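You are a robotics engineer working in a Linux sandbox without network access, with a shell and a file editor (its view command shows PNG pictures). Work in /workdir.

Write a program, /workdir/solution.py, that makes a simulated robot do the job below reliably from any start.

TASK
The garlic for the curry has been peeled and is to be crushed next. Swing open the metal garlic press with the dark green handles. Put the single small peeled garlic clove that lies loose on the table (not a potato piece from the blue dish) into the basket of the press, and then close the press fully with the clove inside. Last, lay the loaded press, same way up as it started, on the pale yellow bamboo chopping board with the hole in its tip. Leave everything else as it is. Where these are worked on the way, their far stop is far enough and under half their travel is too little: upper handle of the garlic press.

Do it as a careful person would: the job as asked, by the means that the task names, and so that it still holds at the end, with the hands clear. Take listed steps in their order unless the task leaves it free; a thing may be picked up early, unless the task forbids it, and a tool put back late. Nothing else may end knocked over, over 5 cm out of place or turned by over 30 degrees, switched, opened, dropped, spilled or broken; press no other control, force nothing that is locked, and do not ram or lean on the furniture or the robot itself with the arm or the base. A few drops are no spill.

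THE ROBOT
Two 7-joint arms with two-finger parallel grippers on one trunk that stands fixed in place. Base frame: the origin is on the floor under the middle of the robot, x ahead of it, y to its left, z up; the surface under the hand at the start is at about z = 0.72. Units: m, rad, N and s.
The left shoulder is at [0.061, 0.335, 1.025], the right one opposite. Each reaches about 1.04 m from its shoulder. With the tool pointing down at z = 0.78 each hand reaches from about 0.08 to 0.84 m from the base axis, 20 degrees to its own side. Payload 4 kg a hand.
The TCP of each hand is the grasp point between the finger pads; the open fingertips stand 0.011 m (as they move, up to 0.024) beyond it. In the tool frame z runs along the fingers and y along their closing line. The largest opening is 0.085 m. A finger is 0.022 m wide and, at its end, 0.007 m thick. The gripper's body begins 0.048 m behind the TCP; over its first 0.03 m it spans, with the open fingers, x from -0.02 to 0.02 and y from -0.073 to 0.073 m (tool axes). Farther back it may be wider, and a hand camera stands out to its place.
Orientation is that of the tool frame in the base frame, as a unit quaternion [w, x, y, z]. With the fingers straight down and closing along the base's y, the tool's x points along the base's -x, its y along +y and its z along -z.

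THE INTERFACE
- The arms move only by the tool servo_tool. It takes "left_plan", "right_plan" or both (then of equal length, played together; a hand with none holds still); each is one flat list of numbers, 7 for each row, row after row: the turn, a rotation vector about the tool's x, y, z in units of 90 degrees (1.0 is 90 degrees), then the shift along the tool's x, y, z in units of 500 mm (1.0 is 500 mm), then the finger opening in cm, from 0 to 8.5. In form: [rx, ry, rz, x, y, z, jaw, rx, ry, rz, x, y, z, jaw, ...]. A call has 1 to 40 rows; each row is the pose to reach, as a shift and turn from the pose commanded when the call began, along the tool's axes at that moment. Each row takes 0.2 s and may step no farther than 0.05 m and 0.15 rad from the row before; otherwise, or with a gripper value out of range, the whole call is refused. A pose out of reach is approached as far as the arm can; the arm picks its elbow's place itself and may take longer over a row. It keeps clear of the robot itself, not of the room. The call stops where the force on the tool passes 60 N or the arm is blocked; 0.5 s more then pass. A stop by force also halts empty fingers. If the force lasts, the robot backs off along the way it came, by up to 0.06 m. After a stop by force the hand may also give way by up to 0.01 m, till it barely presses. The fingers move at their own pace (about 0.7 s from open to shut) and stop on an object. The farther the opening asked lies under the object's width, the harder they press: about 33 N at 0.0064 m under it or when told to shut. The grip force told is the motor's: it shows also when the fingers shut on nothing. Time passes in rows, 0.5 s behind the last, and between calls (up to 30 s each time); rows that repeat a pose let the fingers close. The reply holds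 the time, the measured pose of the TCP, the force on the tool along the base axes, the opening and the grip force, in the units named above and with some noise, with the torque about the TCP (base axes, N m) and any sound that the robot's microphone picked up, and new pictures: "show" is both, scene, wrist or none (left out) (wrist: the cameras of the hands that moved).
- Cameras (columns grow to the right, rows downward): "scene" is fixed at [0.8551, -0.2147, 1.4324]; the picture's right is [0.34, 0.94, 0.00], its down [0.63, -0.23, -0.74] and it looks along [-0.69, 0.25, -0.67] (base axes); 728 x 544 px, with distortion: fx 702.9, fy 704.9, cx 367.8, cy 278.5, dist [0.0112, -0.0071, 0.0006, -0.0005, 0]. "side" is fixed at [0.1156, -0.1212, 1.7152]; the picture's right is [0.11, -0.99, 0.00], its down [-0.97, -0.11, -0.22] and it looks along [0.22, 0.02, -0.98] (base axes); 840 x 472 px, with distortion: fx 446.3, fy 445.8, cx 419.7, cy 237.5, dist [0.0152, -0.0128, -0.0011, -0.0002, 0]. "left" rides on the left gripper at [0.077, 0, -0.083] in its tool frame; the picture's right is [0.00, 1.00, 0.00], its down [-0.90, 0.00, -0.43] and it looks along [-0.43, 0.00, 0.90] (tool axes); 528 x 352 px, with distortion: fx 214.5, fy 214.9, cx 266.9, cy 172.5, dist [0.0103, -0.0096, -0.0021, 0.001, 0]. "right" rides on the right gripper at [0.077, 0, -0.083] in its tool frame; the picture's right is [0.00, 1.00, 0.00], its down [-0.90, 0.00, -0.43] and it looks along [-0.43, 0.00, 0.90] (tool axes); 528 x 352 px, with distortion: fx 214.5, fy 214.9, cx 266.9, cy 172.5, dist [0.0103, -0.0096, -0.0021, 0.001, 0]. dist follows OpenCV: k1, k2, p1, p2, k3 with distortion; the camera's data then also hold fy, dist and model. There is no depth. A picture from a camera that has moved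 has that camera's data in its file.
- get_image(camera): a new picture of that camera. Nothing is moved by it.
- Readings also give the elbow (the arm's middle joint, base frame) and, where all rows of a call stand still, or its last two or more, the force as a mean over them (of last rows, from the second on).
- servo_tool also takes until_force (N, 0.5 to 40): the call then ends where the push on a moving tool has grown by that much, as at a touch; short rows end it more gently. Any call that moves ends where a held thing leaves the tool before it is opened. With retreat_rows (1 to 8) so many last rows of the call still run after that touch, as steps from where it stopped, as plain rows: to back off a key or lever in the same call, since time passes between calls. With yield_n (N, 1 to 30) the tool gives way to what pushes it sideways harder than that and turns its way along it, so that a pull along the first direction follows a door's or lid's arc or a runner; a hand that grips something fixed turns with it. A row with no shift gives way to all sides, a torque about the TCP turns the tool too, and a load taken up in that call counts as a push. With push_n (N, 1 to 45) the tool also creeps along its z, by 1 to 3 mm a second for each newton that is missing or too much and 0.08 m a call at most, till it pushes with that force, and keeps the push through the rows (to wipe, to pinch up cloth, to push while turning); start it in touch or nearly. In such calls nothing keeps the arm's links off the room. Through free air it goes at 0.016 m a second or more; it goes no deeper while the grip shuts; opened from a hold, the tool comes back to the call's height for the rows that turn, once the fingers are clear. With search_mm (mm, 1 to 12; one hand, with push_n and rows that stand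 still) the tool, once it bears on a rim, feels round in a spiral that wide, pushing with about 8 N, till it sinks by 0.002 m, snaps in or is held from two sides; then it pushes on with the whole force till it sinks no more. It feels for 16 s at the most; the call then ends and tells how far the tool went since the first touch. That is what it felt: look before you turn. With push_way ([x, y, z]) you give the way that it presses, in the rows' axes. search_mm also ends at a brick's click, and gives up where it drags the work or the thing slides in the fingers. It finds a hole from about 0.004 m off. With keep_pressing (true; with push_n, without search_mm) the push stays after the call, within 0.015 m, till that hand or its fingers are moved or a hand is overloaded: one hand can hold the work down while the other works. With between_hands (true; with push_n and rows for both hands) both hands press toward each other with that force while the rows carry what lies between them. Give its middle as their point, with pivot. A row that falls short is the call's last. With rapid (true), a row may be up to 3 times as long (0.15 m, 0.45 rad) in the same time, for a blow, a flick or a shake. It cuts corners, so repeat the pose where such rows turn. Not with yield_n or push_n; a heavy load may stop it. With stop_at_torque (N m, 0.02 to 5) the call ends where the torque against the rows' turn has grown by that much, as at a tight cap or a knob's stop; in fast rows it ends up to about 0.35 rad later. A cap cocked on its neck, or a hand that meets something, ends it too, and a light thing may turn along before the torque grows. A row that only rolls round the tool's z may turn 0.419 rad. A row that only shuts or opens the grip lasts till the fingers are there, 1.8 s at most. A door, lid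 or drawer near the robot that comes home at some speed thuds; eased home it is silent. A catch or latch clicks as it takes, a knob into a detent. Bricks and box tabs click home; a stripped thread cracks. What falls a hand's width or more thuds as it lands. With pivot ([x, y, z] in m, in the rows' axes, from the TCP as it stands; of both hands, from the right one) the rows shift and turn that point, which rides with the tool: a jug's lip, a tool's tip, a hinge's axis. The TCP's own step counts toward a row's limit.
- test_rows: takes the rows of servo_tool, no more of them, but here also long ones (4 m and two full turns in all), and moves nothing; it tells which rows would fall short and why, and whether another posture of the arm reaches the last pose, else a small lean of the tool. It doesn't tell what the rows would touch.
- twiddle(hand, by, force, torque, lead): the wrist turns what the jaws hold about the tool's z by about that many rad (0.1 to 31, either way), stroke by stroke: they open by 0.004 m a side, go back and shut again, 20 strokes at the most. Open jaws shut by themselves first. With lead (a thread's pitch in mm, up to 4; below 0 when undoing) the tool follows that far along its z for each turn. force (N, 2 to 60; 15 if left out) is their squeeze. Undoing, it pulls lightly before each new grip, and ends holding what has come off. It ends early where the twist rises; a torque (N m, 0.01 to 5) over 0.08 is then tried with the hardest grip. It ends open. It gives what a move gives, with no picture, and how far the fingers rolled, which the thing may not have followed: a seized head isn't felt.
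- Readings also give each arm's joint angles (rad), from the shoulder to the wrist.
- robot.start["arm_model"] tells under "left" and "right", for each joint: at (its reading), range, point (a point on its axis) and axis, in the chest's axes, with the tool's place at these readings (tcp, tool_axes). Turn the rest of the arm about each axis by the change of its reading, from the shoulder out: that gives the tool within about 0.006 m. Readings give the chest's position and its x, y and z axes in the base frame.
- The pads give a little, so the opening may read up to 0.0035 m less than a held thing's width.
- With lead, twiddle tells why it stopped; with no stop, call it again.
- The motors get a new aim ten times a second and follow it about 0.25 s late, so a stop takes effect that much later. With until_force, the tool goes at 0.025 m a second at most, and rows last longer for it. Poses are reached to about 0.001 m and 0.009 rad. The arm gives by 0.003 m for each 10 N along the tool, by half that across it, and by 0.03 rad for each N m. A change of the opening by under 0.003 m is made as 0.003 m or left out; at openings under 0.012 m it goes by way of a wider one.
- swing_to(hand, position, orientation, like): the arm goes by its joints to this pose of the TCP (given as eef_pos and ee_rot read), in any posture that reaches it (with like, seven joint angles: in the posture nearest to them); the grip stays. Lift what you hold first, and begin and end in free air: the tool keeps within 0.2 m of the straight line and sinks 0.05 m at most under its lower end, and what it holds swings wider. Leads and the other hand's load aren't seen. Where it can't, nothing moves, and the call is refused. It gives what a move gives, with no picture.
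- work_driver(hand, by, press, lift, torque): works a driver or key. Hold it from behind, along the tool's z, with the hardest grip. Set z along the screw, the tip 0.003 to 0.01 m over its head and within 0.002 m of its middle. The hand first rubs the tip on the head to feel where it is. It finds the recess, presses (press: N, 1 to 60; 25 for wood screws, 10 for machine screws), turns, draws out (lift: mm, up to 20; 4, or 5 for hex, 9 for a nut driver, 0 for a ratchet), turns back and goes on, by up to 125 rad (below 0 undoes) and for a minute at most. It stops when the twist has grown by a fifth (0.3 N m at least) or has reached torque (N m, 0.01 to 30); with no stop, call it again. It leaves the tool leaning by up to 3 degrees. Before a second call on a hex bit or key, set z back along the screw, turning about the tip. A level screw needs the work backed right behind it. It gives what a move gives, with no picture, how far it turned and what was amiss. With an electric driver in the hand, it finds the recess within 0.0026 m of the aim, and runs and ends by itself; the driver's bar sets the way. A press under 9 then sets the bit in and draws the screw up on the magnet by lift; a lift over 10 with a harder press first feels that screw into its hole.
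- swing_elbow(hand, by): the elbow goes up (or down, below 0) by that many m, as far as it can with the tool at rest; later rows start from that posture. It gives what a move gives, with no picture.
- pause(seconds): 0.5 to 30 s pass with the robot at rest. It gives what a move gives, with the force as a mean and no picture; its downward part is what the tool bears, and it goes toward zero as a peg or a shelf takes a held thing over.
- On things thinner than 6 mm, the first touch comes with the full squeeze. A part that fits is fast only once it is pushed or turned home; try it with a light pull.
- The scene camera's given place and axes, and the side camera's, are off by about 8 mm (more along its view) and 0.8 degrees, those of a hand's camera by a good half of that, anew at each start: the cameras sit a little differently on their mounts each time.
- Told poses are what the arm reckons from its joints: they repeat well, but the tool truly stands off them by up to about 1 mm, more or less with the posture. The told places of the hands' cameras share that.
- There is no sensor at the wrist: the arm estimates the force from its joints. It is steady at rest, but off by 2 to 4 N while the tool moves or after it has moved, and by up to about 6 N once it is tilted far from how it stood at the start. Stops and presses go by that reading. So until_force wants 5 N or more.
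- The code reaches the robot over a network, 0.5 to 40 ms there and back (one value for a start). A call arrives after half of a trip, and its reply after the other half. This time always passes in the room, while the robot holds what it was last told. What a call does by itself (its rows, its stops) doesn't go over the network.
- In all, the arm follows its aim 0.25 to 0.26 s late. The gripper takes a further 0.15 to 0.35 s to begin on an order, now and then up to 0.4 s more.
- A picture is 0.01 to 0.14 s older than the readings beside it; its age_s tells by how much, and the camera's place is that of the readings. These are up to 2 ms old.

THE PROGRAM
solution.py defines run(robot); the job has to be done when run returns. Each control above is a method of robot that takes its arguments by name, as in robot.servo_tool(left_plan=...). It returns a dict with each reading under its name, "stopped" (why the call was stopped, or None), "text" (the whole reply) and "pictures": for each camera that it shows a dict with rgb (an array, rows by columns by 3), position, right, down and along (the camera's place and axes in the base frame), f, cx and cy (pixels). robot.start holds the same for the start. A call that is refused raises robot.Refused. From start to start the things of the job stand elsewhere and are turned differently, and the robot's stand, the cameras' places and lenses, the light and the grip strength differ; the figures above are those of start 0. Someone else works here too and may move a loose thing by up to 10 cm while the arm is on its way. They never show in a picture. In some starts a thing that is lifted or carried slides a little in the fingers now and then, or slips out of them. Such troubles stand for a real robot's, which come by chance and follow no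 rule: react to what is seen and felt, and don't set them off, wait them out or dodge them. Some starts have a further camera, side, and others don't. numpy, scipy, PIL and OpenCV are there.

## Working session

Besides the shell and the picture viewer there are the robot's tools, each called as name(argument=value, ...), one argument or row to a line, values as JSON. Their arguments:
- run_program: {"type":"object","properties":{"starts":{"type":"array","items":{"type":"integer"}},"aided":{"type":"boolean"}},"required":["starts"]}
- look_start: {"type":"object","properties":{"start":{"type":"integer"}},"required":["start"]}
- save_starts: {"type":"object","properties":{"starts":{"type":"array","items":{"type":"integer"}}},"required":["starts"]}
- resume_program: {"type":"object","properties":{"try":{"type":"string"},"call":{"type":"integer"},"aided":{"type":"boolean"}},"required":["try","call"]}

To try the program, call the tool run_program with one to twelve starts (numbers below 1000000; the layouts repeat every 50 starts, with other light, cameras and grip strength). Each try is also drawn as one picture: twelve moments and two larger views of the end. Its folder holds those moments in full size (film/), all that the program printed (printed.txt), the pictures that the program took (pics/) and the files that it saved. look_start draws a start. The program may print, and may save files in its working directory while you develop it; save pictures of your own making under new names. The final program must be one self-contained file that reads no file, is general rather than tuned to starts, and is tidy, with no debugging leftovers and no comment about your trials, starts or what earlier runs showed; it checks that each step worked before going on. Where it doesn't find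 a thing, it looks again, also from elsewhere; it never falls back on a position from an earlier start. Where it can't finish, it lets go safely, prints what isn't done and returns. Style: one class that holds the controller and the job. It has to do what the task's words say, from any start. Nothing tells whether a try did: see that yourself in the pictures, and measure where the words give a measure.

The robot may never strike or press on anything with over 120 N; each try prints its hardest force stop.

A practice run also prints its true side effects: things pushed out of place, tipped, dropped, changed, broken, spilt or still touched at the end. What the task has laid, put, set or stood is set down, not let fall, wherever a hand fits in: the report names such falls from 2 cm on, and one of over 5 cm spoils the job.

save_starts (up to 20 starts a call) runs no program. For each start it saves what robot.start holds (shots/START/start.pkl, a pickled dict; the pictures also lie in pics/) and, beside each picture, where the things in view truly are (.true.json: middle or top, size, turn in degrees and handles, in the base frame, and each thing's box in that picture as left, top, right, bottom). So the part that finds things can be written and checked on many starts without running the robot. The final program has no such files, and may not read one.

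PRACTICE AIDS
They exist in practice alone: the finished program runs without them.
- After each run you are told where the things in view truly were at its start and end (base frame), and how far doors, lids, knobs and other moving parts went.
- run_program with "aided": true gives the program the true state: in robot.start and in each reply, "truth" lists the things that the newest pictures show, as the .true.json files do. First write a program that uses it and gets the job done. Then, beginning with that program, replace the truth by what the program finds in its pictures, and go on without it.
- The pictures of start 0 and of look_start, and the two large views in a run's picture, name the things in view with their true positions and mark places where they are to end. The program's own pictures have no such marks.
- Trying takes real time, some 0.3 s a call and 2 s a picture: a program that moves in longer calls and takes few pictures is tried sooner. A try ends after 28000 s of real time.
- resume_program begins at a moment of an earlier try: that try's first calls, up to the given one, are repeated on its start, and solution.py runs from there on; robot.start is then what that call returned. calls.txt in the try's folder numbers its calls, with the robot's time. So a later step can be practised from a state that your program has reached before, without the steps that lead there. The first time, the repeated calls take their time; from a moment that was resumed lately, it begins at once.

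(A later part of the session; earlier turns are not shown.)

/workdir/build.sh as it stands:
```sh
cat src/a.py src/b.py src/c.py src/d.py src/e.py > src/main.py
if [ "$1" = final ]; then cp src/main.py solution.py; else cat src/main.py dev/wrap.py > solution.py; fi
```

```bash
cd /workdir && cat src/c.py
```

```text
    # ------------------------------------------------------------------ the camera

    def look(self, vantage=None):
        if vantage is not None:
            self.go_to(vantage)
        return self.make_view({**self.reply, **self.robot.get_image(camera="left")})

    def make_view(self, reply):
        """The left picture with its camera, the colour measures in use and what the hand leaves free."""
        picture = reply["pictures"]["left"]
        tool = np.stack([picture["right"], picture["down"], picture["along"]], 1) @ MOUNT_AXES.T
        smooth = cv2.GaussianBlur(picture["rgb"].astype(np.float32), (0, 0), 0.7)
        red, green, blue = cv2.split(smooth)
        redness = (red - green) / (red + green + 20)
        greenness = (2 * green - red - blue) / (red + green + blue + 30)
        view = SimpleNamespace(
            picture=picture, tool=tool, tcp=np.array(reply["left_eef_pos"]),
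            jaw=reply["left_gripper_width"], red=red, green=green, redness=redness,
            glow=1.7 * red - 0.7 * blue, yellow=np.minimum(red, green) - blue,
            sleeve=np.clip(greenness / 0.04, 0, 1) * np.clip((0.02 - redness) / 0.03, 0, 1))
        view.free = self.beside_gripper(view)
        return view

    @staticmethod
    def project_tool(view, points, mount):
        """Pixels of points in the tool frame; mount is the camera's offset (m) and twist (rad)."""
        axes = MOUNT_AXES @ Rotation.from_rotvec(mount[3:6]).as_matrix()
        seen = (points - MOUNT - MOUNT_AXES @ mount[:3]) @ axes
        depth = np.maximum(seen[..., 2], 0.005)
        x, y = seen[..., 0] / depth, seen[..., 1] / depth
        picture = view.picture
        k1, k2, p1, p2, k3 = picture.get("dist", np.zeros(5))
        r2 = np.minimum(x * x + y * y, 3.0)
        gain = 1 + r2 * (k1 + r2 * (k2 + r2 * k3))
        near = r2 < 3.0
        column = x * gain + near * (2 * p1 * x * y + p2 * (r2 + 2 * x * x))
        row = y * gain + near * (2 * p2 * x * y + p1 * (r2 + 2 * y * y))
        return np.stack([picture["f"] * column + picture["cx"],
                         picture.get("fy", picture["f"]) * row + picture["cy"]], -1)

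    def project(self, view, points, mount=None):
        return self.project_tool(view, (points - view.tcp) @ view.tool, self.mount if mount is None else mount)

    def beside_gripper(self, view):
        inner, tip = view.jaw / 2, finger_reach(view.jaw)
        finger = [(0.012, inner + y, tip + z) for y in (-0.001, 0.009) for z in (0.001, -0.04)]
        links = [(0.014, inner - 0.001, tip - 0.034), (0.014, inner + 0.03, tip - 0.036),
                 (0.02, inner - 0.002, tip - 0.04), (0.02, 0.003, -0.055), (0.014, 0.075, -0.065)]
        clove = [(0.017, y, tip + z) for y in (0, inner) for z in (0.003, -0.012)]
        free = np.ones(view.red.shape, np.uint8)
        for part, side in product(map(np.array, [finger, links] + [clove] * (view.jaw < 0.018)), (1, -1)):
            corners = np.vstack([part * [1, side, 1], part * [-1, side, 1]])
            cover(free, self.project_tool(view, corners, self.mount), 0)
        return cv2.erode(free, np.ones((5, 5), np.uint8), borderValue=0).astype(np.float32)

    def shade(self, view, parts):
        """The pixels that convex parts cover, with a small margin."""
        mask = np.zeros(view.red.shape, np.uint8)
        for pixels in self.project(view, parts):
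            cover(mask, pixels, 1)
        return cv2.dilate(mask, disc(7)) > 0

    def from_above(self, view, images, height, corner=MAP_CORNER, size=MAP_SIZE, cell=CELL):
        """Pictures laid onto a level plane, indexed [x, y], and last the cells that they really show."""
        x, y = (corner[k] + cell * np.arange(round(size[k] / cell)) for k in (0, 1))
        pixels = self.project(view, columns(x[:, None], y, TABLE + height)).astype(np.float32)
        *laid, free = (cv2.remap(image, pixels, None, cv2.INTER_LINEAR) for image in (*images, view.free))
        return *laid, free > 0.99

    # ------------------------------------------------------------------ fitting outlines

    @staticmethod
    def silhouette(view, pixels):
        """Points on the visible outline of convex parts: (corner, next corner, share, outward normal).

        The end of a sleeve counts as outline against the bar that comes out of it.
        """
        size = pixels.shape[1]
        hulls = [size * index + cv2.convexHull(part.astype(np.float32), returnPoints=False)[:, 0]
                 for index, part in enumerate(pixels)]
        first, second = np.concatenate(hulls), np.concatenate([np.roll(hull, -1) for hull in hulls])
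        pixels = pixels.reshape(-1, 2)
        sides = pixels[second] - pixels[first]
        lengths = np.hypot(*sides.T) + 1e-9
        outward = sides[:, ::-1] * [1, -1] / lengths[:, None]
        counts = np.minimum(lengths // 3, 80).astype(int)
        edge = np.repeat(np.arange(len(first)), counts)
        share = np.concatenate([(np.arange(count) + 0.5) / max(count, 1) for count in counts])[:, None]
        points = pixels[first[edge]] + sides[edge] * share
        keep = sample(view.free, points) > 0.99
        owner = first // size
        outside = (((points + 2 * outward[edge])[:, None] - pixels[first]) * outward).sum(2)
        for part in range(len(hulls)):
            sleeve_end = (owner[edge] < 2) & (part == owner[edge] + 2)
            keep &= (outside[:, owner == part] >= 0).any(1) | sleeve_end
        return first[edge][keep], second[edge][keep], share[keep], outward[edge][keep]

    @staticmethod
    def outline_points(pixels, outline):
        first, second, share, _ = outline
        pixels = pixels.reshape(-1, 2)
        return pixels[first] * (1 - share) + pixels[second] * share

    @staticmethod
    def edges_near(image, points, normals, reach):
        """Offsets along the normals to the sharpest dark-to-bright step, and its strength."""
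        steps = np.arange(-reach, reach + 0.01, 0.5)
        line = points[:, None] + normals[:, None] * steps[:, None]
        half = 0.75 * normals[:, None]
        rise = sample(image, line + half) - sample(image, line - half)
        best, top = rise.argmax(1), rise.max(1)
        weight = np.clip(rise - 0.6 * top[:, None], 0, None) * (abs(steps - steps[best, None]) < 2)
        offsets = (weight * steps).sum(1) / (weight.sum(1) + 1e-9)
        return offsets, top * (best > 0) * (best < len(steps) - 1)

    def snap(self, models, guess, spread, reaches):
        """Move parameters until the outlines of models lie on the edges in their pictures.

        A model is a picture, a function from the parameters to the pixels of its corners, and one
        from these pixels to its outline. spread is how far each parameter may be from the guess.
        """
        values, stiffness = np.array(guess, float), 1 / np.square(spread)
        for reach in reaches:
            slopes, gaps, weights = [], [], []
            for image, corners, outline_of in models:
                outline = outline_of(corners(values))
                points, *nudged = (self.outline_points(corners(values + nudge), outline)
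                                   for nudge in 1e-5 * np.eye(len(values) + 1, len(values), -1))
                offsets, strength = self.edges_near(image, points, outline[3], reach)
                slopes.append(((np.array(nudged) - points) * outline[3]).sum(2).T / 1e-5)
                gaps.append(offsets)
                weights.append(np.clip(strength / 40, 0, 1) ** 2)
            slopes, gaps, weights = np.vstack(slopes), np.concatenate(gaps), np.concatenate(weights)
            change = np.zeros(len(values))
            for _ in range(6):
                trust = weights / (1 + np.square((gaps - slopes @ change) / (0.25 * reach)))
                change = np.linalg.solve(slopes.T @ (slopes * trust[:, None]) + np.diag(stiffness),
                                         slopes.T @ (trust * gaps) + stiffness * (guess - values))
            values += change
        return values

    def edge_match(self, model, values):
        """Share of a model's outline that its picture bears out; a short outline counts less."""
        image, corners, outline_of = model
        outline = outline_of(corners(values))
        offsets, strength = self.edges_near(image, self.outline_points(corners(values), outline), outline[3], 3)
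        return (np.clip(strength / 30, 0, 1) * (abs(offsets) < 1.8)).sum() / (len(offsets) + 25)

    def finger_model(self, view):
        """Edges of the wide open fingers; the parameters are the camera's mount."""
        inner, outer, tip = 0.0423, 0.0502, finger_reach(0.085)
        ends = np.array([(0.0105, outer - 0.001, tip), (0.0105, inner + 0.002, tip),
                         (0.007, inner, tip + 0.0005), (-0.007, inner, tip + 0.0005),
                         (-0.0092, inner, tip - 0.006), (-0.0092, inner, tip - 0.032),
                         (0.0105, outer, tip - 0.008), (0.0105, outer, tip - 0.001)])
        ends = np.vstack([ends, (ends * [1, -1, 1])[::-1]])
        first = np.repeat(np.arange(0, len(ends), 2), 10)
        share = np.tile(np.linspace(0, 1, 10), len(ends) // 2)[:, None]
        pixels = self.project_tool(view, ends, np.zeros(6))
        sides = pixels[first + 1] - pixels[first]
        outline = first, first + 1, share, sides[:, ::-1] * [-1, 1] / np.hypot(*sides.T)[:, None]
        return view.glow, partial(self.project_tool, view, ends), lambda pixels: outline

    def calibrate_by_fingers(self, views):
        """Find where the camera really sits on the hand."""
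        models = [self.finger_model(view) for view in views]
        _, corners, outline_of = models[0]
        outline = outline_of(None)
        shifts = np.mgrid[-10:11, -10:11, -18:19:2, :1, :1, :1].reshape(6, -1).T * 0.001
        points = np.array([self.outline_points(corners(shift), outline) for shift in shifts])
        contrast = sum(np.clip(sample(view.glow, points + 2 * outline[3])
                               - sample(view.glow, points - 2 * outline[3]), -20, 60).mean(1) for view in views)
        self.mount = self.snap(models, shifts[contrast.argmax()], [0.003] * 3 + [0.002] * 3, (3, 2, 2))
        for view in views:
            view.free = self.beside_gripper(view)

    def calibrate_by_board(self, views):
        """Find how the camera is twisted: the board has to lie at one place in all the views."""
        def corners(view, values):
            return self.project(view, self.board_parts(values[6:]), values)

        models = [self.finger_model(view) for view in views]
        models += [(-view.green, partial(corners, view), partial(self.silhouette, view)) for view in views]
        spread = [0.003] * 3 + [0.005] * 3 + [0.01, 0.01, 0.1]
        values = self.snap(models, np.r_[self.mount, self.board], spread, (4, 3, 2, 2))
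        self.mount, self.board = values[:6], values[6:]

    # ------------------------------------------------------------------ seeing the press

    def floor_under(self, press):
        middle = along(press, PRESS_LENGTH / 2)
        on_board = self.board is not None and np.linalg.norm(middle - self.board[:2]) < BOARD_RADII.min()
        return BOARD_HEIGHT * on_board

    @staticmethod
    def press_parts(press, floor):
        """The corners of the press's parts in the base frame, sixteen for each part."""
        lower, upper = Rotation.from_euler("ZY", [[press[2], 0], [press[2], -press[3]]]).as_matrix()
        parts = []
        for swings, start, end, half, bottom, top, cut in PARTS:
            section = [(half, bottom + cut), (half, top - cut), (half - cut, top), (half - cut, bottom)]
            corners = [(u, side * v, z - HINGE_HEIGHT) for u in (start, end) for side in (1, -1) for v, z in section]
            parts.append(np.array(corners) @ (upper if swings else lower).T)
        return np.array(parts) + at_height(press, floor + HINGE_HEIGHT)

    def press_colours(self, view, press, floor):
        """How well green sleeves, a grey bar and the basket's walls show where they should."""
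        tops = self.press_parts(press, floor)[:, 2::4].reshape(-1, 2, 2, 3).mean(2)
        share = np.linspace(0.06, 0.94, 12)[:, None]
        pixels = self.project(view, tops[:, :1] * (1 - share) + tops[:, 1:] * share)
        shown, green = sample(view.free, pixels) > 0.99, sample(view.sleeve, pixels)
        grey = np.clip((0.3 - sample(view.redness, pixels)) / 0.15, 0, 1) * (1 - 0.7 * green)
        sleeves, bars = ([0], [2]) if press[3] < np.pi / 3 else ([0, 1], [3])
        across = np.linspace(-0.019, 0.019, 20)[:, None] * way(press[2] + np.pi / 2)
        pixels = self.project(view, at_height(along(press, [[0.015], [0.028], [0.04]]) + across, floor + RIM_HEIGHT))
        walls = np.clip(abs(np.diff(sample(view.green, pixels))).sum(1) / 100, 0, 1)
        walls_shown = (sample(view.free, pixels) > 0.99).all(1)
        return min((green * shown)[sleeves].sum() / (shown[sleeves].sum() + 0.5),
                   ((grey * shown)[bars].sum() + 0.6) / (shown[bars].sum() + 1),
                   ((walls * walls_shown).sum() + 0.45) / (walls_shown.sum() + 0.5))

    def fit_press(self, view, guess, swings=False):
        """The pose near a guess and how well it fits. Seen from below, the press shows no colours."""
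        floor = self.floor_under(guess)
        model = (view.glow, lambda press: self.project(view, self.press_parts(press, floor)),
                 partial(self.silhouette, view))
        press = self.snap([model], guess, [0.02, 0.02, 0.2, 0.2 if swings else 1e-4], (8, 5, 3, 2))
        press[3] = np.clip(press[3], 0, WIDE_OPEN) if swings else guess[3]
        colours = self.press_colours(view, press, floor) if view.tool[2, 2] < -0.5 else 0.8
        return self.edge_match(model, press) * colours, press

    def press_guesses(self, view):
        """Poses that would explain the green patches in a view."""
        for opening, height, slant in ((0, 0.032, 1), (AJAR, 0.08, np.cos(AJAR)), (WIDE_OPEN, 0.008, 1)):
            sleeve, shown = self.from_above(view, [view.sleeve], height)
            patches = sorted(blobs(ndimage.binary_opening((sleeve > 0.5) & shown), 40), key=np.sum)
            for middle, axis, length, _ in (extent(patch, MAP_CORNER, CELL) for patch in patches[-2:]):
                hidden = abs(SLEEVE_LENGTH - length) / 2
                for heading, slide in product((axis, axis + np.pi), (hidden, -hidden) if hidden > 0.005 else (0,)):
                    to_hinge = slant * (PRESS_LENGTH - SLEEVE_LENGTH / 2) + slide
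                    yield np.r_[middle - to_hinge * way(heading), heading, opening]

    def see_press(self, views):
        """The pose that fits best and leaves the least green unexplained."""
        known = [] if self.press is None else [np.r_[self.press[:3], opening] for opening in
                                               (0, 0.7 * AJAR, 1.4 * AJAR, WIDE_OPEN)]
        fits = [(0, None)]
        for view in views:
            green = ndimage.binary_opening(view.sleeve * view.free > 0.5, disc(5))
            for guess in (*known, *self.press_guesses(view)):
                swings = 0 < guess[3] < WIDE_OPEN
                match, press = self.fit_press(view, guess, swings)
                if match > PRESS_MATCH:
                    sleeves = self.shade(view, self.press_parts(press, self.floor_under(press))[:2])
                    press[3] *= press[3] > SHUT
                    fits.append((match + 0.3 * np.sum(green & sleeves) / (green.sum() + 1) - 0.04 * swings, press))
        return max(fits, key=lambda fit: fit[0])[1]

    def follow_press(self, view):
        """The press near its last known pose and as far open; None if the view doesn't show it.

        A level view along the press tells its distance too roughly to correct a small error.
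        """
        slid = [np.r_[guess[:3], self.press[3]] for guess in self.press_guesses(view)
                if abs(wrap(guess[2] - self.press[2])) < 0.8 and abs(guess[3] - self.press[3]) < AJAR / 2]
        fits = [(PRESS_MATCH, None)]
        for guess in (self.press, *slid):
            match, press = self.fit_press(view, guess)
            if view.tool[2, 2] > -0.5:
                depth = (press - self.press)[:2] @ way(press[2])
                press[:2] -= np.clip(depth, -0.012, 0.012) * way(press[2])
            fits.append((match + 0.08 * (not has_moved(self.press, press, PRESS_LENGTH)), press))
        return max(fits, key=lambda fit: fit[0])[1]

    def press_sag(self, view, flip):
        """How far the carried press has slid down in the fingers."""
        here = self.where()
        heading, lift, opening = here[3] - flip, here[2] - self.resting_height, self.press[3]
        model = (view.glow, lambda values: self.project(view, self.press_parts(np.r_[values[:3], opening], values[3])),
                 partial(self.silhouette, view))
        guesses = [np.r_[here[:2] - CARRY_GRIP * way(heading), heading, lift - sag] for sag in (0, 0.012, 0.025)]
        fits = [self.snap([model], guess, [0.001, 0.001, 0.03, 0.02], (6, 4, 3, 2)) for guess in guesses]
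        return lift - max(fits, key=partial(self.edge_match, model))[3]

    def basket_is_filled(self, view):
        """Whether a pale lump has come into the basket since it was last known to be empty."""
        across = np.arange(-11, 12)[:, None, None] * 0.001 * way(self.press[2] + np.pi / 2)
        pixels = self.project(view, at_height(along(self.press, BASKET + np.arange(-15, 16) * 0.001) + across, 0.012))
        green = sample(view.green, pixels)
        basket = ndimage.gaussian_filter(green + 2 * sample(view.yellow, pixels), 1.5) / np.median(green)
        if not self.clove_taken:
            self.empty_basket = basket
        change = basket - self.empty_basket
        return ndimage.minimum_filter(change - np.median(change), footprint=disc(5)).max() > 0.35

    # ------------------------------------------------------------------ seeing the board and the clove

    @staticmethod
    def board_parts(board):
        angles = board[2] + np.linspace(0, 2 * np.pi, len(BOARD_RADII), endpoint=False)
        rim = board[:2] + BOARD_RADII[:, None] * way(angles)
        return np.vstack([at_height(rim, BOARD_HEIGHT), at_height(rim, 0.4 * BOARD_HEIGHT)])[None]

    def board_guesses(self, view):
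        """Poses where a pale patch has the board's shape."""
        red, green, yellow, shown = self.from_above(view, [view.red, view.green, view.yellow], BOARD_HEIGHT)
        pale = np.clip((green - 0.5 * red) / 50, 0, 1) * (0.6 + 0.4 * np.clip(yellow / 25, 0, 1))
        evidence = ((pale - 0.5) * shown).astype(np.float32)
        x, y = np.mgrid[-42:43, -42:43] * CELL
        headings = np.linspace(0, 2 * np.pi, len(BOARD_RADII), endpoint=False)
        scores = []
        for heading in headings:
            beyond = np.hypot(x, y) - np.interp(np.arctan2(y, x) - heading, headings, BOARD_RADII, period=2 * np.pi)
            hole = np.hypot(x - BOARD_HOLE * np.cos(heading), y - BOARD_HOLE * np.sin(heading)) < 0.005
            shape = (beyond < 0.015) * np.where(beyond < 0, 0.3 + 0.7 * (beyond > -0.015), -1) - 6 * hole
            scores.append(cv2.filter2D(evidence, -1, shape, borderType=cv2.BORDER_CONSTANT))
        best = np.max(scores, 0)
        peaks = np.argwhere(best == ndimage.maximum_filter(best, 25))
        for i, j in sorted(peaks, key=lambda peak: best[tuple(peak)])[-2:]:
            yield np.r_[MAP_CORNER + CELL * np.array([i, j]), headings[np.argmax([s[i, j] for s in scores])]]

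    def fit_board(self, view, guess):
        model = -view.green, lambda board: self.project(view, self.board_parts(board)), partial(self.silhouette, view)
        board = self.snap([model], guess, [0.02, 0.02, 0.1], (10, 6, 4, 3))
        return self.edge_match(model, board), board

    def shows_hole(self, view, board):
        around = np.vstack([[0, 0], 0.012 * way(np.arange(6) * np.pi / 3)])
        pixels = self.project(view, at_height(along(board, BOARD_HOLE) + around, BOARD_HEIGHT))
        green = sample(view.green, pixels)
        return sample(view.free, pixels).min() > 0.99 and green[0] < 0.85 * np.median(green[1:])

    def see_board(self, views):
        """Away from its last known place, the board has to show its hole to be believed."""
        known = [] if self.board is None else [self.board]
        fits = [(BOARD_MATCH, None)]
        for view in views:
            for guess in (*known, *self.board_guesses(view)):
                match, board = self.fit_board(view, guess)
                if known and not has_moved(self.board, board, 0.05) or self.shows_hole(view, board):
                    fits.append((match, board))
        return max(fits, key=lambda fit: fit[0])[1]

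    def cloves_in(self, view):
        """Sharp pale lumps of a clove's size with bare table round them, each with how sure that is."""
        cell = CELL / 2
        press = self.shade(view, self.press_parts(self.press, self.floor_under(self.press))).astype(np.float32)
        redness, green, press, shown = self.from_above(view, [view.redness, view.green, press], 0.0055, cell=cell)
        shown &= press < 0.5
        table = cv2.morphologyEx(redness * shown, cv2.MORPH_CLOSE, disc(19))
        for blob in blobs((redness < 0.55 * table) & (table > 0.1) & shown, 50):
            middle, heading, length, width = extent(blob, MAP_CORNER, cell)
            if not (0.016 < length < 0.038 and 0.008 < width < 0.024):
                continue
            distance = cv2.distanceTransform((~blob).astype(np.uint8), cv2.DIST_L2, 3)
            ring = (distance > 2) & (distance < 5) & shown
            around, inside = np.median(redness[ring]) if ring.any() else 0, np.median(redness[blob])
            if inside > 0.3 * around or np.median(green[blob]) < np.median(green[ring]):
                continue
            bare = np.mean(redness[ring] > 0.5 * around)
            whole = shown[(distance > 0) & (distance < 2)].mean()
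            size = np.exp(-np.square((length - 0.027) / 0.009) - np.square((width - 0.015) / 0.007))
            loose = middle[0] > self.table_edge - 0.005 and self.room[0][self.cells(middle)] > -0.01
            yield size * bare ** 4 * whole ** 4 * (1 if loose else 0.3), np.r_[middle, heading]

    def see_clove(self, views):
        """A lump counts where the clove was last seen, or where two views agree on it."""
        lumps = [lump for view in views for lump in self.cloves_in(view) if lump[0] > CLOVE_MATCH]
        known = [] if self.clove is None else [(0.5, self.clove)]
        votes = [(0, 0, None)]
        for own, clove in lumps:
            agreeing = [sure for sure, other in lumps + known if np.linalg.norm(other[:2] - clove[:2]) < 0.008]
            if len(agreeing) > 1:
                votes.append((sum(agreeing), own, clove))
        return max(votes, key=lambda vote: vote[:2])[2]

    def search(self, see, name, views, last_seen=None):
        """What see finds in the views; failing that, it looks from nearby and then from all round."""
        nearby = [] if last_seen is None else [
            viewpoint(last_seen[:2] + offset, yaw) for offset, yaw in (([0, 0], 2.2), ([0, 0.04], 0.7), ([0.04, -0.04], 3.6))]
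        found = see(views)
        for vantage in (*nearby, *SEARCH):
            if found is None:
                views.append(self.look(vantage))
                found = see(views)
        if found is None:
            raise RuntimeError(f"{name} is nowhere to be seen")
        return found
```

```bash
cd /workdir && cat src/d.py src/e.py
```

```text
    # ------------------------------------------------------------------ free room

    def find_table_edge(self, views):
        """Where the table begins: it is plain red, and the floor before it is striped."""
        plain = 0
        for view in views:
            shades = np.log(cv2.GaussianBlur(view.red, (0, 0), 1.5) + 20)
            grain, redness, shown = self.from_above(view, [np.hypot(*np.gradient(shades)), view.redness], 0)
            red = (redness > 0.2) & shown
            plain += ndimage.binary_opening(red & (grain < max(2.2 * np.median(grain[red]), 0.006)), disc(5))
        self.table_edge = MAP_CORNER[0] + CELL * np.argwhere(max(blobs(plain > 1, 1), key=np.sum))[:, 0].min()

    def map_room(self, views):
        """Map, level by level, the distance to the things that stay put.

        A point is free if some view shows the red table, the press or the board right through it.
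        Above the highest level at which the views agree on a place's colours it is free as well.
        """
        job_things = self.press_parts(self.press, 0), self.board_parts(self.board)
        laid = []
        for view in views:
            patches = blobs(ndimage.binary_opening(view.redness > 0.2, disc(5)), 600)
            through = np.any(patches + [self.shade(view, parts) for parts in job_things], 0).astype(np.float32)
            laid.append([self.from_above(view, [through, view.red, view.green], level * LEVEL) for level in range(LEVELS)])
        through, red, green, shown = np.moveaxis(np.array(laid), 2, 0)
        taken = ~(through * shown > 0.5).any(0)
        taken[:, :int((self.table_edge - MAP_CORNER[0]) / CELL) + 2] = False
        taken &= ndimage.binary_dilation(ndimage.binary_opening(taken[0], disc(3)), disc(11))
        count = np.maximum(shown.sum(0), 1)
        discord = sum((np.square(colour - (colour * shown).sum(0) / count) * shown).sum(0) for colour in (red, green))
        discord = np.sqrt(ndimage.uniform_filter(discord / np.maximum(count - 1, 1), (1, 9, 9)) + 1)
        agreeing = taken & (discord < discord.min(0) + 8)
        tops = ndimage.median_filter((agreeing * np.arange(LEVELS)[:, None, None]).max(0), 7)
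        self.room = np.ones((LEVELS + 1, *tops.shape))
        for level in range(LEVELS):
            things = blobs(ndimage.binary_opening(taken[level] & (level <= ndimage.maximum_filter(tops, 5))), 70)
            if things:
                inside = np.any(things, 0)
                self.room[level] = CELL * (ndimage.distance_transform_edt(~inside) - ndimage.distance_transform_edt(inside))

    def cells(self, points):
        cells = np.round((points[..., :2] - MAP_CORNER) / CELL).astype(int)
        return tuple(np.moveaxis(np.clip(cells, 0, np.array(self.room.shape[1:]) - 1), -1, 0))

    def gap_to_things(self, points):
        """Level distance from points (x, y, height) to the board and all that stays put."""
        levels = np.clip((points[..., 2] - 0.004) // LEVEL, 0, LEVELS).astype(int)
        gaps = self.room[(levels, *self.cells(points))]
        for distance, radius in ((0, 0.088), (0.07, 0.039)):
            to_board = np.linalg.norm(points[..., :2] - along(self.board, distance), axis=-1) - radius
            gaps = np.where(points[..., 2] < BOARD_HEIGHT + 0.004, np.minimum(gaps, to_board), gaps)
        return gaps

    @staticmethod
    def gap_to_open_press(points, press):
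        """Level distance from points to the parts of the open press that reach up to them."""
        offsets = points[..., :2] - press[..., None, :2]
        forward, aside = (np.sum(offsets * way(press[..., None, 2] + turn), -1) for turn in (0, np.pi / 2))
        height = points[..., 2] - 0.006
        front = np.select([height < 0.013, height < RIM_HEIGHT + 0.002], [PRESS_LENGTH - 0.01, 0.04],
                          (height - HINGE_HEIGHT) / np.tan(WIDE_OPEN) + 0.012 * (height < 0.08))
        gaps = np.hypot(forward - np.clip(forward, PRESS_LENGTH * np.cos(WIDE_OPEN), front), aside) - 0.016
        return np.where(height < HINGE_HEIGHT + PRESS_LENGTH * np.sin(WIDE_OPEN), gaps, 1.0)

    @staticmethod
    def clearance(poses, bulk, gap_to):
        """For each hand pose, the least gap that the discs of its bulk leave."""
        points = np.einsum("nij,kj->nki", tool_axes(poses), bulk[:, :3]) + poses[:, None, :3]
        points[..., 2] -= abs(np.sin(poses[:, None, 4])) * bulk[:, 3]
        return (gap_to(points) - bulk[:, 3]).min(1)

    def route(self, goal, load, open_press):
        """A way for what is held to above the goal, round the things in between rather than over them."""
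        here, bulk = self.where(), np.vstack([hand_bulk(self.jaw), load])
        vias = [here[:2], goal[:2]] + [(here[:2] + goal[:2]) / 2 + 0.04 * np.array(offset)
                                       for offset in product(range(-3, 4), repeat=2)]
        lifts = [0.02] * (open_press is None) + [CARRY_LIFT, 0.047, 0.065, 0.09, 0.19]
        best = np.inf, None
        for lift, via, shares in product(lifts, vias, ((0, 1), (0, 0), (1, 1), (0.5, 0.5))):
            height = self.resting_height + lift
            turning = [np.r_[via, height, here[3] + share * (goal[3] - here[3]), 0] for share in shares]
            route = [raised(here, height), *turning, raised(goal, height)]
            cost = height + 0.03 * (np.linalg.norm(via - here[:2]) + np.linalg.norm(via - goal[:2]))
            if cost < best[0]:
                poses = self.path([route[0], *route], 0.015)
                gaps = self.clearance(poses, bulk, self.gap_to_things)
                if open_press is not None:
                    gaps = np.minimum(gaps, self.clearance(poses, bulk, partial(self.gap_to_open_press, press=open_press)))
                wanted = min(0.012, gaps[0], gaps[-1])
                off_table = max(min(self.table_edge + 0.05, here[0], goal[0]) - via[0], 0)
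                cost += 20 * max(wanted - gaps.min(), 0) + 20 * max(-gaps.min(), 0) + 5 * off_table
                cost += 0.003 * np.sum(self.gap_to_things(poses[:, :3] * [1, 1, 0]) < 0.02)
                cost += 10 * (twist(poses).max() > TWIST_LIMIT + 0.1)
                best = min(best, (cost, route), key=lambda option: option[0])
        return [raised(pose, max(pose[2], self.resting_height + CARRY_LIFT)) for pose in best[1]]

    def carry(self, goal, load, open_press=None, has_slid=lambda: False):
        """Carry in short legs, and see after each that the load still sits in the fingers."""
        poses = self.path([self.where(), *self.route(goal, load, open_press)], 0.016)
        for leg in np.array_split(poses, -(-len(poses) // 5)):
            self.move(*leg)
            if not self.holds() or has_slid():
                raise RuntimeError("the load has slipped")

    # ------------------------------------------------------------------ where the hand takes hold

    @staticmethod
    def handle_hold(press, opening, back=0.0):
        """The hand holding the upper handle by its sides at that opening, or drawn back from there."""
        lean, depth = HANDLE_LEAN - opening, 0.015 + back
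        forward = HANDLE_GRIP * np.cos(opening) - 0.003 * np.sin(opening) + depth * np.sin(lean)
        height = HANDLE_GRIP * np.sin(opening) + 0.003 * np.cos(opening) + depth * np.cos(lean)
        return hand_pose(along(press, forward), HINGE_HEIGHT + height + 0.001 * np.sin(opening), press[..., 2], lean)

    def on_handle(self, opening):
        """The hand with its shut fingertips on top of the upper handle at that opening."""
        height = HINGE_HEIGHT + HANDLE_PUSH * np.sin(opening) + (0.008 + 0.011 * np.sin(opening)) / np.cos(opening)
        return hand_pose(along(self.press, HANDLE_PUSH * np.cos(opening)), height + finger_reach(0), self.press[2] + np.pi)

    def carrying_hold(self, press, flip):
        height = self.floor_under(press) + 0.003 + finger_reach(0.022)
        return hand_pose(along(press, CARRY_GRIP), height, press[2] + flip)

    def carrying_plan(self, places, flips):
        """The way round to grip the press, and which of the places to take it to."""
        def effort(plan):
            flip, place = plan
            ends = np.array([self.carrying_hold(press, flip) for press in (self.press, place)])
            turns = abs(ends[1, 3] - ends[0, 3]) + 0.15 * abs(ends[0, 3] - self.where()[3])
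            return turns + 0.7 * (flip == 0) + 10 * np.sum(twist(ends) > TWIST_LIMIT)
        return min(product(flips, places), key=effort)

    def clove_holds(self):
        """Hand poses round the clove, and how much each is frowned on for its skew and tight room."""
        skews = np.radians([0, 15, -15, 30, -30] * 2)
        yaws = self.clove[2] + skews + np.repeat([0, np.pi], 5)
        holds = hand_pose(self.clove, 0.0003 + finger_reach(0.014), yaws)
        tight = np.clip(0.006 - self.clearance(holds, hand_bulk(JAW_READY), self.gap_to_things), 0, None)
        return holds, 0.02 * abs(skews) + tight + (twist(holds) > TWIST_LIMIT)

    def cramping(self, holds, presses):
        """How far the open press, at each of its poses, comes too near the hand at each hold."""
        return np.array([np.clip(0.015 - self.clearance(hold[None], hand_bulk(JAW_READY),
                                                        partial(self.gap_to_open_press, press=presses)), 0, None)
                         for hold in holds])

    # ------------------------------------------------------------------ where the press is worked

    def awkwardness(self, presses):
        """How badly each pose of the press suits the work, in metres of room that it lacks."""
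        base = along(presses[:, None], np.linspace(0, PRESS_LENGTH, 10))
        gaps = self.gap_to_things(columns(base[..., :1], base[..., 1:], [0, 0.02, 0.03])).min((1, 2))
        lacks = [2 * (self.table_edge + 0.035 - base[..., 0].min(1)), 1.5 * (0.036 - gaps)]
        for opening, back in product((0, WIDE_OPEN), (0, 0.04)):
            holds = self.handle_hold(presses, opening, back)
            lacks.append(0.2 * (0.005 - self.clearance(holds, hand_bulk(JAW_READY), self.gap_to_things)))
        if not self.loaded:
            holds, frowns = self.clove_holds()
            lacks.append((frowns[:, None] + 2 * self.cramping(holds, presses)).min(0) - frowns.min())
            lacks.append(0.05 - np.linalg.norm(base - self.clove[:2], axis=-1).min(1))
        return np.clip(lacks, 0, None).sum(0) + 0.004 * self.strain(presses) ** 2

    @staticmethod
    def strain(presses):
        """Up to 1, the arm follows the handle's whole swing with room to spare in its joints.

        That is so while the hinge lies in an ellipse, as seen from the shoulder along the press,
        and the wrist keeps off the other shoulder.
        """
        ahead, aside = (np.sum((presses[:, :2] - LEFT_SHOULDER) * way(presses[:, 2] + turn), 1) for turn in (0, np.pi / 2))
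        to_other_shoulder = np.linalg.norm(along(presses, 0.42) - LEFT_SHOULDER * [1, -1], axis=1)
        strain = np.maximum(np.hypot((ahead - 0.07) / 0.105, (aside - 0.38) / 0.125), 0.14 / to_other_shoulder)
        return np.where((strain < 1) & (abs(wrap(presses[:, 2] - np.radians(255))) < 0.5), strain, np.inf)

    def work_place(self):
        """The best pose for working the press; None if it lies well enough as it is."""
        grid = np.mgrid[0.24:0.62:0.01, -0.04:0.34:0.01, 230:281:5, :1].reshape(4, -1).T * [1, 1, np.pi / 180, 0]
        grid = grid[self.strain(grid) < 0.88] + [0, 0, 0, self.press[3]]
        costs = self.awkwardness(grid) + 0.01 * np.linalg.norm(grid[:, :2] - self.press[:2], axis=1)
        return None if self.awkwardness(self.press[None])[0] < costs.min() + 0.012 else grid[costs.argmin()]

    # ------------------------------------------------------------------ checking

    def confirm_press(self, vantage=None, tolerance=0.025):
        """Look, and go on only if the press is about where it was thought to be."""
        view = self.look(vantage)
        before, now = self.press, self.follow_press(view)
        self.press = before if now is None else now
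        if now is None or has_moved(before, now, PRESS_LENGTH, tolerance):
            raise RuntimeError("the press is not where it was")
        return view

    def confirm_clove(self, vantage):
        before = self.clove
        self.clove = self.search(self.see_clove, "the clove", [self.look(vantage)], self.clove)
        self.clove[2] = before[2] + wrap(self.clove[2] - before[2], np.pi)
        self.clove_taken = False
        if has_moved(before, self.clove, 0.015):
            raise RuntimeError("the clove is not where it was")

    def board_beside_press(self, view, press, floor):
        view.free[self.shade(view, self.press_parts(press, floor))] = 0
        return self.see_board([view])

    def take_stock(self):
        """Look at the press from its side, where its opening shows, then at what it lies on or holds."""
        sides = [viewpoint(along(self.press, 0.045) - 0.03 * way(yaw), yaw) for yaw in self.press[2] + np.radians([90, -90])]
        view = self.look(min(sides, key=twist))
        before, self.press = self.press, self.search(self.see_press, "the press", [view], self.press)
        if has_moved(before, self.press, PRESS_LENGTH, 0.025):
            return
        if self.floor_under(self.press):
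            board = self.board_beside_press(view, self.press, BOARD_HEIGHT)
            self.board = board if board is not None else self.search(self.see_board, "the board", [], self.board)
        elif self.press[3] == WIDE_OPEN and np.isfinite(self.strain(self.press[None])):
            view = self.confirm_press(hand_pose(along(self.press, 0.045), 0.11, self.press[2] + np.pi))
            self.loaded, self.crushed = self.basket_is_filled(view), False
        if self.press[3] == 0 and not self.crushed:
            self.loaded = self.clove_taken = False
        self.settled = True

    def lies_on_board(self):
        off_middle = np.linalg.norm(along(self.press, PRESS_LENGTH / 2) - self.board[:2])
        return off_middle < 0.025

    # ------------------------------------------------------------------ the steps

    def survey(self):
        self.swing("right", RIGHT_PARKED, self.reply["right_joint angles"])
        self.jaw = 0.085
        views = [self.make_view(self.robot.start)] + [self.look(vantage) for vantage in SURVEY]
        self.calibrate_by_fingers(views)
        self.board = self.search(self.see_board, "the board", views)
        self.calibrate_by_board(views)
        self.press = self.search(self.see_press, "the press", views)
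        self.find_table_edge(views)
        self.map_room(views)
        self.clove = self.search(self.see_clove, "the clove", views)
        self.jaw = JAW_READY

    def pick_up_press(self, places):
        """Grip the press from above, and give the way round that it is gripped."""
        flip, _ = self.carrying_plan(places, (np.pi, 0))
        for height in (0.15, 0.08):
            self.confirm_press(raised(self.carrying_hold(self.press, flip), height))
        self.move(raised(self.carrying_hold(self.press, flip), 0.072))
        self.reach_round(self.carrying_hold(self.press, flip), "the press")
        self.confirm_press(tolerance=0.008)
        self.grasp("the press", JAW_PRESS, 0.027)
        self.resting_height = self.where()[2] - self.floor_under(self.press)
        return flip

    def carry_press(self, place, flip):
        lengths = np.tile(np.linspace(0.005, PRESS_LENGTH - 0.008, 9), 2)
        openings = np.repeat([0, self.press[3]], 9)
        load = columns((CARRY_GRIP - lengths * np.cos(openings)) * np.cos(flip), 0,
                       self.resting_height - lengths * np.sin(openings), np.where(lengths < 0.06, 0.018, 0.013))
        try:
            self.carry(self.carrying_hold(place, flip), load, has_slid=lambda: self.press_sag(self.look(), flip) > 0.01)
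        finally:
            here = self.where()
            self.press = np.r_[here[:2] - CARRY_GRIP * way(here[3] - flip), here[3] - flip, self.press[3]]

    def put_down_press(self, flip):
        self.set_down(self.carrying_hold(self.press, flip), JAW_READY)
        self.back_off(0.05)

    def lies_ready(self):
        """Whether the press can be worked where it lies; if not, it is laid elsewhere."""
        place = self.work_place()
        if place is not None:
            flip = self.pick_up_press([place])
            self.carry_press(place, flip)
            self.put_down_press(flip)
        return place is None

    def take_handle(self):
        self.confirm_press(self.handle_hold(self.press, self.press[3], 0.04))
        self.move(self.handle_hold(self.press, self.press[3], 0.04))
        self.reach_round(self.handle_hold(self.press, self.press[3]), "the upper handle")
        self.confirm_press(tolerance=0.008)
        self.grasp("the upper handle", JAW_PRESS, 0.027)

    def swing_handle(self, start, end, pace=0.06, touch=None):
        openings = np.linspace(start, end, int(abs(end - start) / pace) + 2)[1:]
        return self.move(*[self.handle_hold(self.press, opening) for opening in openings], touch=touch)

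    def leave_handle(self):
        self.grip(JAW_READY)
        self.back_off(0.045)

    def open_press(self):
        if self.lies_ready():
            self.take_handle()
            self.swing_handle(self.press[3], WIDE_OPEN - 0.035)
            self.leave_handle()

    def pick_up_clove(self):
        holds, frowns = self.clove_holds()
        turns = abs(holds[:, 3] - hand_pose(self.press, 0, self.press[2] + np.pi)[3])
        choice = np.argmin(frowns + 2 * self.cramping(holds, self.press[None])[:, 0] + 0.001 * turns)
        for height in (0.15, 0.075):
            self.confirm_clove(raised(self.clove_holds()[0][choice], height))
        hold = self.clove_holds()[0][choice]
        self.go_to(raised(hold, 0.05))
        self.reach_round(hold, "the clove")
        self.grasp("the clove", JAW_CLOVE, 0.02)
        self.resting_height, self.clove_taken = hold[2], True
        return hold

    def over_basket(self, back=0.0, lift=0.0):
        height = RIM_HEIGHT + 0.0005 + finger_reach(0.014) + lift
        return hand_pose(along(self.press, BASKET + 0.001 + back), height, self.press[2] + np.pi)

    def load_clove(self):
        if not self.lies_ready():
            return
        origin = self.pick_up_clove()
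        load = [(0, 0, origin[2], 0.014)]
        self.carry(self.over_basket(0.022), load, self.press)
        try:
            self.confirm_press()
        except RuntimeError:
            self.carry(origin, load, self.press)
            raise
        self.move(self.over_basket(0.022, 0.006), self.over_basket(lift=0.006), step=0.008)
        self.set_down(self.over_basket(), 0.022)
        self.move(self.over_basket(0.005, 0.008), self.over_basket(0.03, 0.04), step=0.015)
        self.jaw = JAW_READY

    def close_press(self):
        """Swing the upper handle down until its plunger is about to rest on the clove."""
        if self.lies_ready():
            self.take_handle()
            self.swing_handle(self.press[3], 2 * AJAR)
            self.swing_handle(2 * AJAR, AJAR, pace=0.03, touch=TOUCH_FORCE)
            self.leave_handle()

    def crush_clove(self):
        """Press the handle down from above. A clove in the basket resists before the press is shut."""
        for height in (0.08, 0.03):
            top = self.on_handle(self.press[3])
            self.confirm_press(raised(top, top[2] + height))
        self.grip(0.0)
        arc = [self.on_handle(opening) for opening in np.linspace(self.press[3], -0.06, 12)]
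        self.move(raised(arc[0], arc[0][2] + 0.008))
        if not self.move(*arc, step=0.004, touch=self.crushing_force):
            raise RuntimeError("the fingers missed the upper handle")
        self.crushed |= self.where()[2] > self.on_handle(SHUT)[2]
        self.crushing_force = 40.0
        self.back_off(0.05)
        self.jaw = JAW_READY

    def board_places(self):
        return [np.r_[along(self.board, 0.004) - PRESS_LENGTH / 2 * way(heading), heading, 0]
                for heading in self.board[2] + np.array([0, np.pi])]

    def lay_on_board(self):
        self.board = self.search(self.see_board, "the board", [self.look(viewpoint(self.board, 2.2))], self.board)
        flip = self.pick_up_press(self.board_places())
        origin = self.press
        for _ in range(4):
            self.carry_press(self.carrying_plan(self.board_places(), [flip])[1], flip)
            board = self.board_beside_press(self.look(), self.press, self.where()[2] - self.resting_height)
            if board is None:
                break
            before, self.board = self.board, board
            if not has_moved(before, board, 0.05):
                self.put_down_press(flip)
                return
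        self.carry_press(origin, flip)
        raise RuntimeError("the board is not where it was")

    def next_step(self):
        """What is to be done now, and its name; None once the job is done."""
        if self.clove is None:
            return self.survey, "finding the press, the clove and the board"
        if not self.settled:
            return self.take_stock, "checking the press"
        if not self.loaded and self.press[3] < WIDE_OPEN:
            return self.open_press, "opening the press"
        if not self.loaded:
            return self.load_clove, "putting the clove into the basket"
        if self.press[3] > 2 * AJAR:
            return self.close_press, "closing the press"
        if self.press[3] > 0:
            return self.crush_clove, "pressing the handle home"
        if not self.lies_on_board():
            return self.lay_on_board, "laying the press on the board"
        return None

    def attempt(self, step, name):
        try:
            step()
            return True
        except (RuntimeError, ValueError, self.robot.Refused) as trouble:
            print(f"While {name}: {trouble}.")
            return False

    def work(self):
        attempts = Counter()
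        step = self.next_step()
        while step and attempts[step] < ATTEMPTS:
            attempts[step] += 1
            self.settled = False
            if not self.attempt(*step):
                self.attempt(self.let_go, "letting go")
            if self.settled:
                attempts[step] = 0
            step = self.next_step()
        self.attempt(self.let_go, "letting go")
        print(f"Not done: {step[1]} and what follows it." if step else "The loaded press lies shut on the board.")


def run(robot):
    GarlicPressJob(robot).work()
```

```bash
cd /workdir && bash build.sh && cat dev/wrap.py && cat dev/sum.py
```

```text
import pickle as _pickle, time as _time, traceback as _tb


class _Recorder:
    def __init__(self, robot):
        self._r = robot; self.start = robot.start; self.Refused = robot.Refused; self.log = [dict(robot.start, call="start")]; self.where = ""

    def __getattr__(self, name):
        def call(**kw):
            reply = getattr(self._r, name)(**kw)
            self.log.append({**{k: v for k, v in self.log[-1].items() if k.startswith("left_")}, **reply, "call": name, "kw": kw, "where": self.where})
            return reply
        return call


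def run(robot):
    rec = _Recorder(robot); job = GarlicPressJob(rec); out = open("trace.txt", "w")
    def fmt(x):
        if isinstance(x, np.ndarray) and x.ndim == 1 and len(x) < 6: return str(np.round(x, 4).tolist())
        return str(x) if isinstance(x, (bool, np.bool_, float, int, str, type(None))) else "."
    def trace(name):
        f = getattr(job, name)
        def g(*a, **k):
            if name in STEPS: rec.where = name; print(len(rec.log) - 1, job.reply.get("t"), "==", name, file=out)
            r = f(*a, **k)
            if name not in STEPS:
                print(len(rec.log) - 1, job.reply.get("t"), "  ", name, "->", fmt(r), "w", job.reply["left_gripper_width"], "F", job.reply["left_ft_force"], "hand", fmt(job.where()), job.reply.get("stopped") or "", file=out, flush=True)
            return r
        setattr(job, name, g)
    own = job.basket_is_filled
    def by_truth(view):
        mine = own(view)
        if "truth" not in rec.log[-1]: return mine
        c = [t["centre"] for t in rec.log[-1]["truth"] if t["name"] == "peeled garlic clove" and "centre" in t]
        true = bool(c) and np.linalg.norm(np.array(c[0][:2]) - along(job.press, BASKET)) < 0.015
        rec.log[-1]["basket"] = (job.press.copy(), bool(mine), bool(true))
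        if true != mine: print("BASKET own", mine, "true", true)
        return mine
    job.basket_is_filled = by_truth
    STEPS = "survey take_stock open_press load_clove close_press crush_clove lay_on_board let_go".split()
    for n in STEPS + "see_press follow_press press_sag see_clove see_board work_place grasp carry set_down swing_handle basket_is_filled".split(): trace(n)
    try:
        job.work()
    except Exception:
        print(_tb.format_exc()[-900:])
    print("calls", len(rec.log), "t", job.reply.get("t"), "cpu", round(_time.process_time()))
    _pickle.dump(dict(log=rec.log, mount=job.mount, room=job.room, margin=job.table_edge), open("log.pkl", "wb"))
# sum.py NNN : one line per try
exec(open('dev/u.py').read())
for run in sorted(glob.glob(f'runs/{sys.argv[1]}_start*'),key=lambda r:int(r.split('start')[1])):
    D=pickle.load(open(run+'/log.pkl','rb')); L=D['log']; out=[]
    for n,s in enumerate(L):
        if 'basket' in s:
            c=T(s).get('peeled garlic clove'); p=tp(s)
            if s['basket'][2]:
                d=np.array(c['centre'][:2])-p[:2]; out.append(('in',n,[round(1e3*x) for x in (d@way(p[2]),d@way(p[2]+np.pi/2),c['centre'][2]-.72)],round(np.degrees(wrap(np.radians(c['yaw'])-p[2],np.pi))),c['tilt']))
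    steps=[l.split()[3][:2] for l in open(run+'/trace.txt') if ' == ' in l and 'take_stock' not in l]
    print(run[5:],' '.join(steps),out)
```

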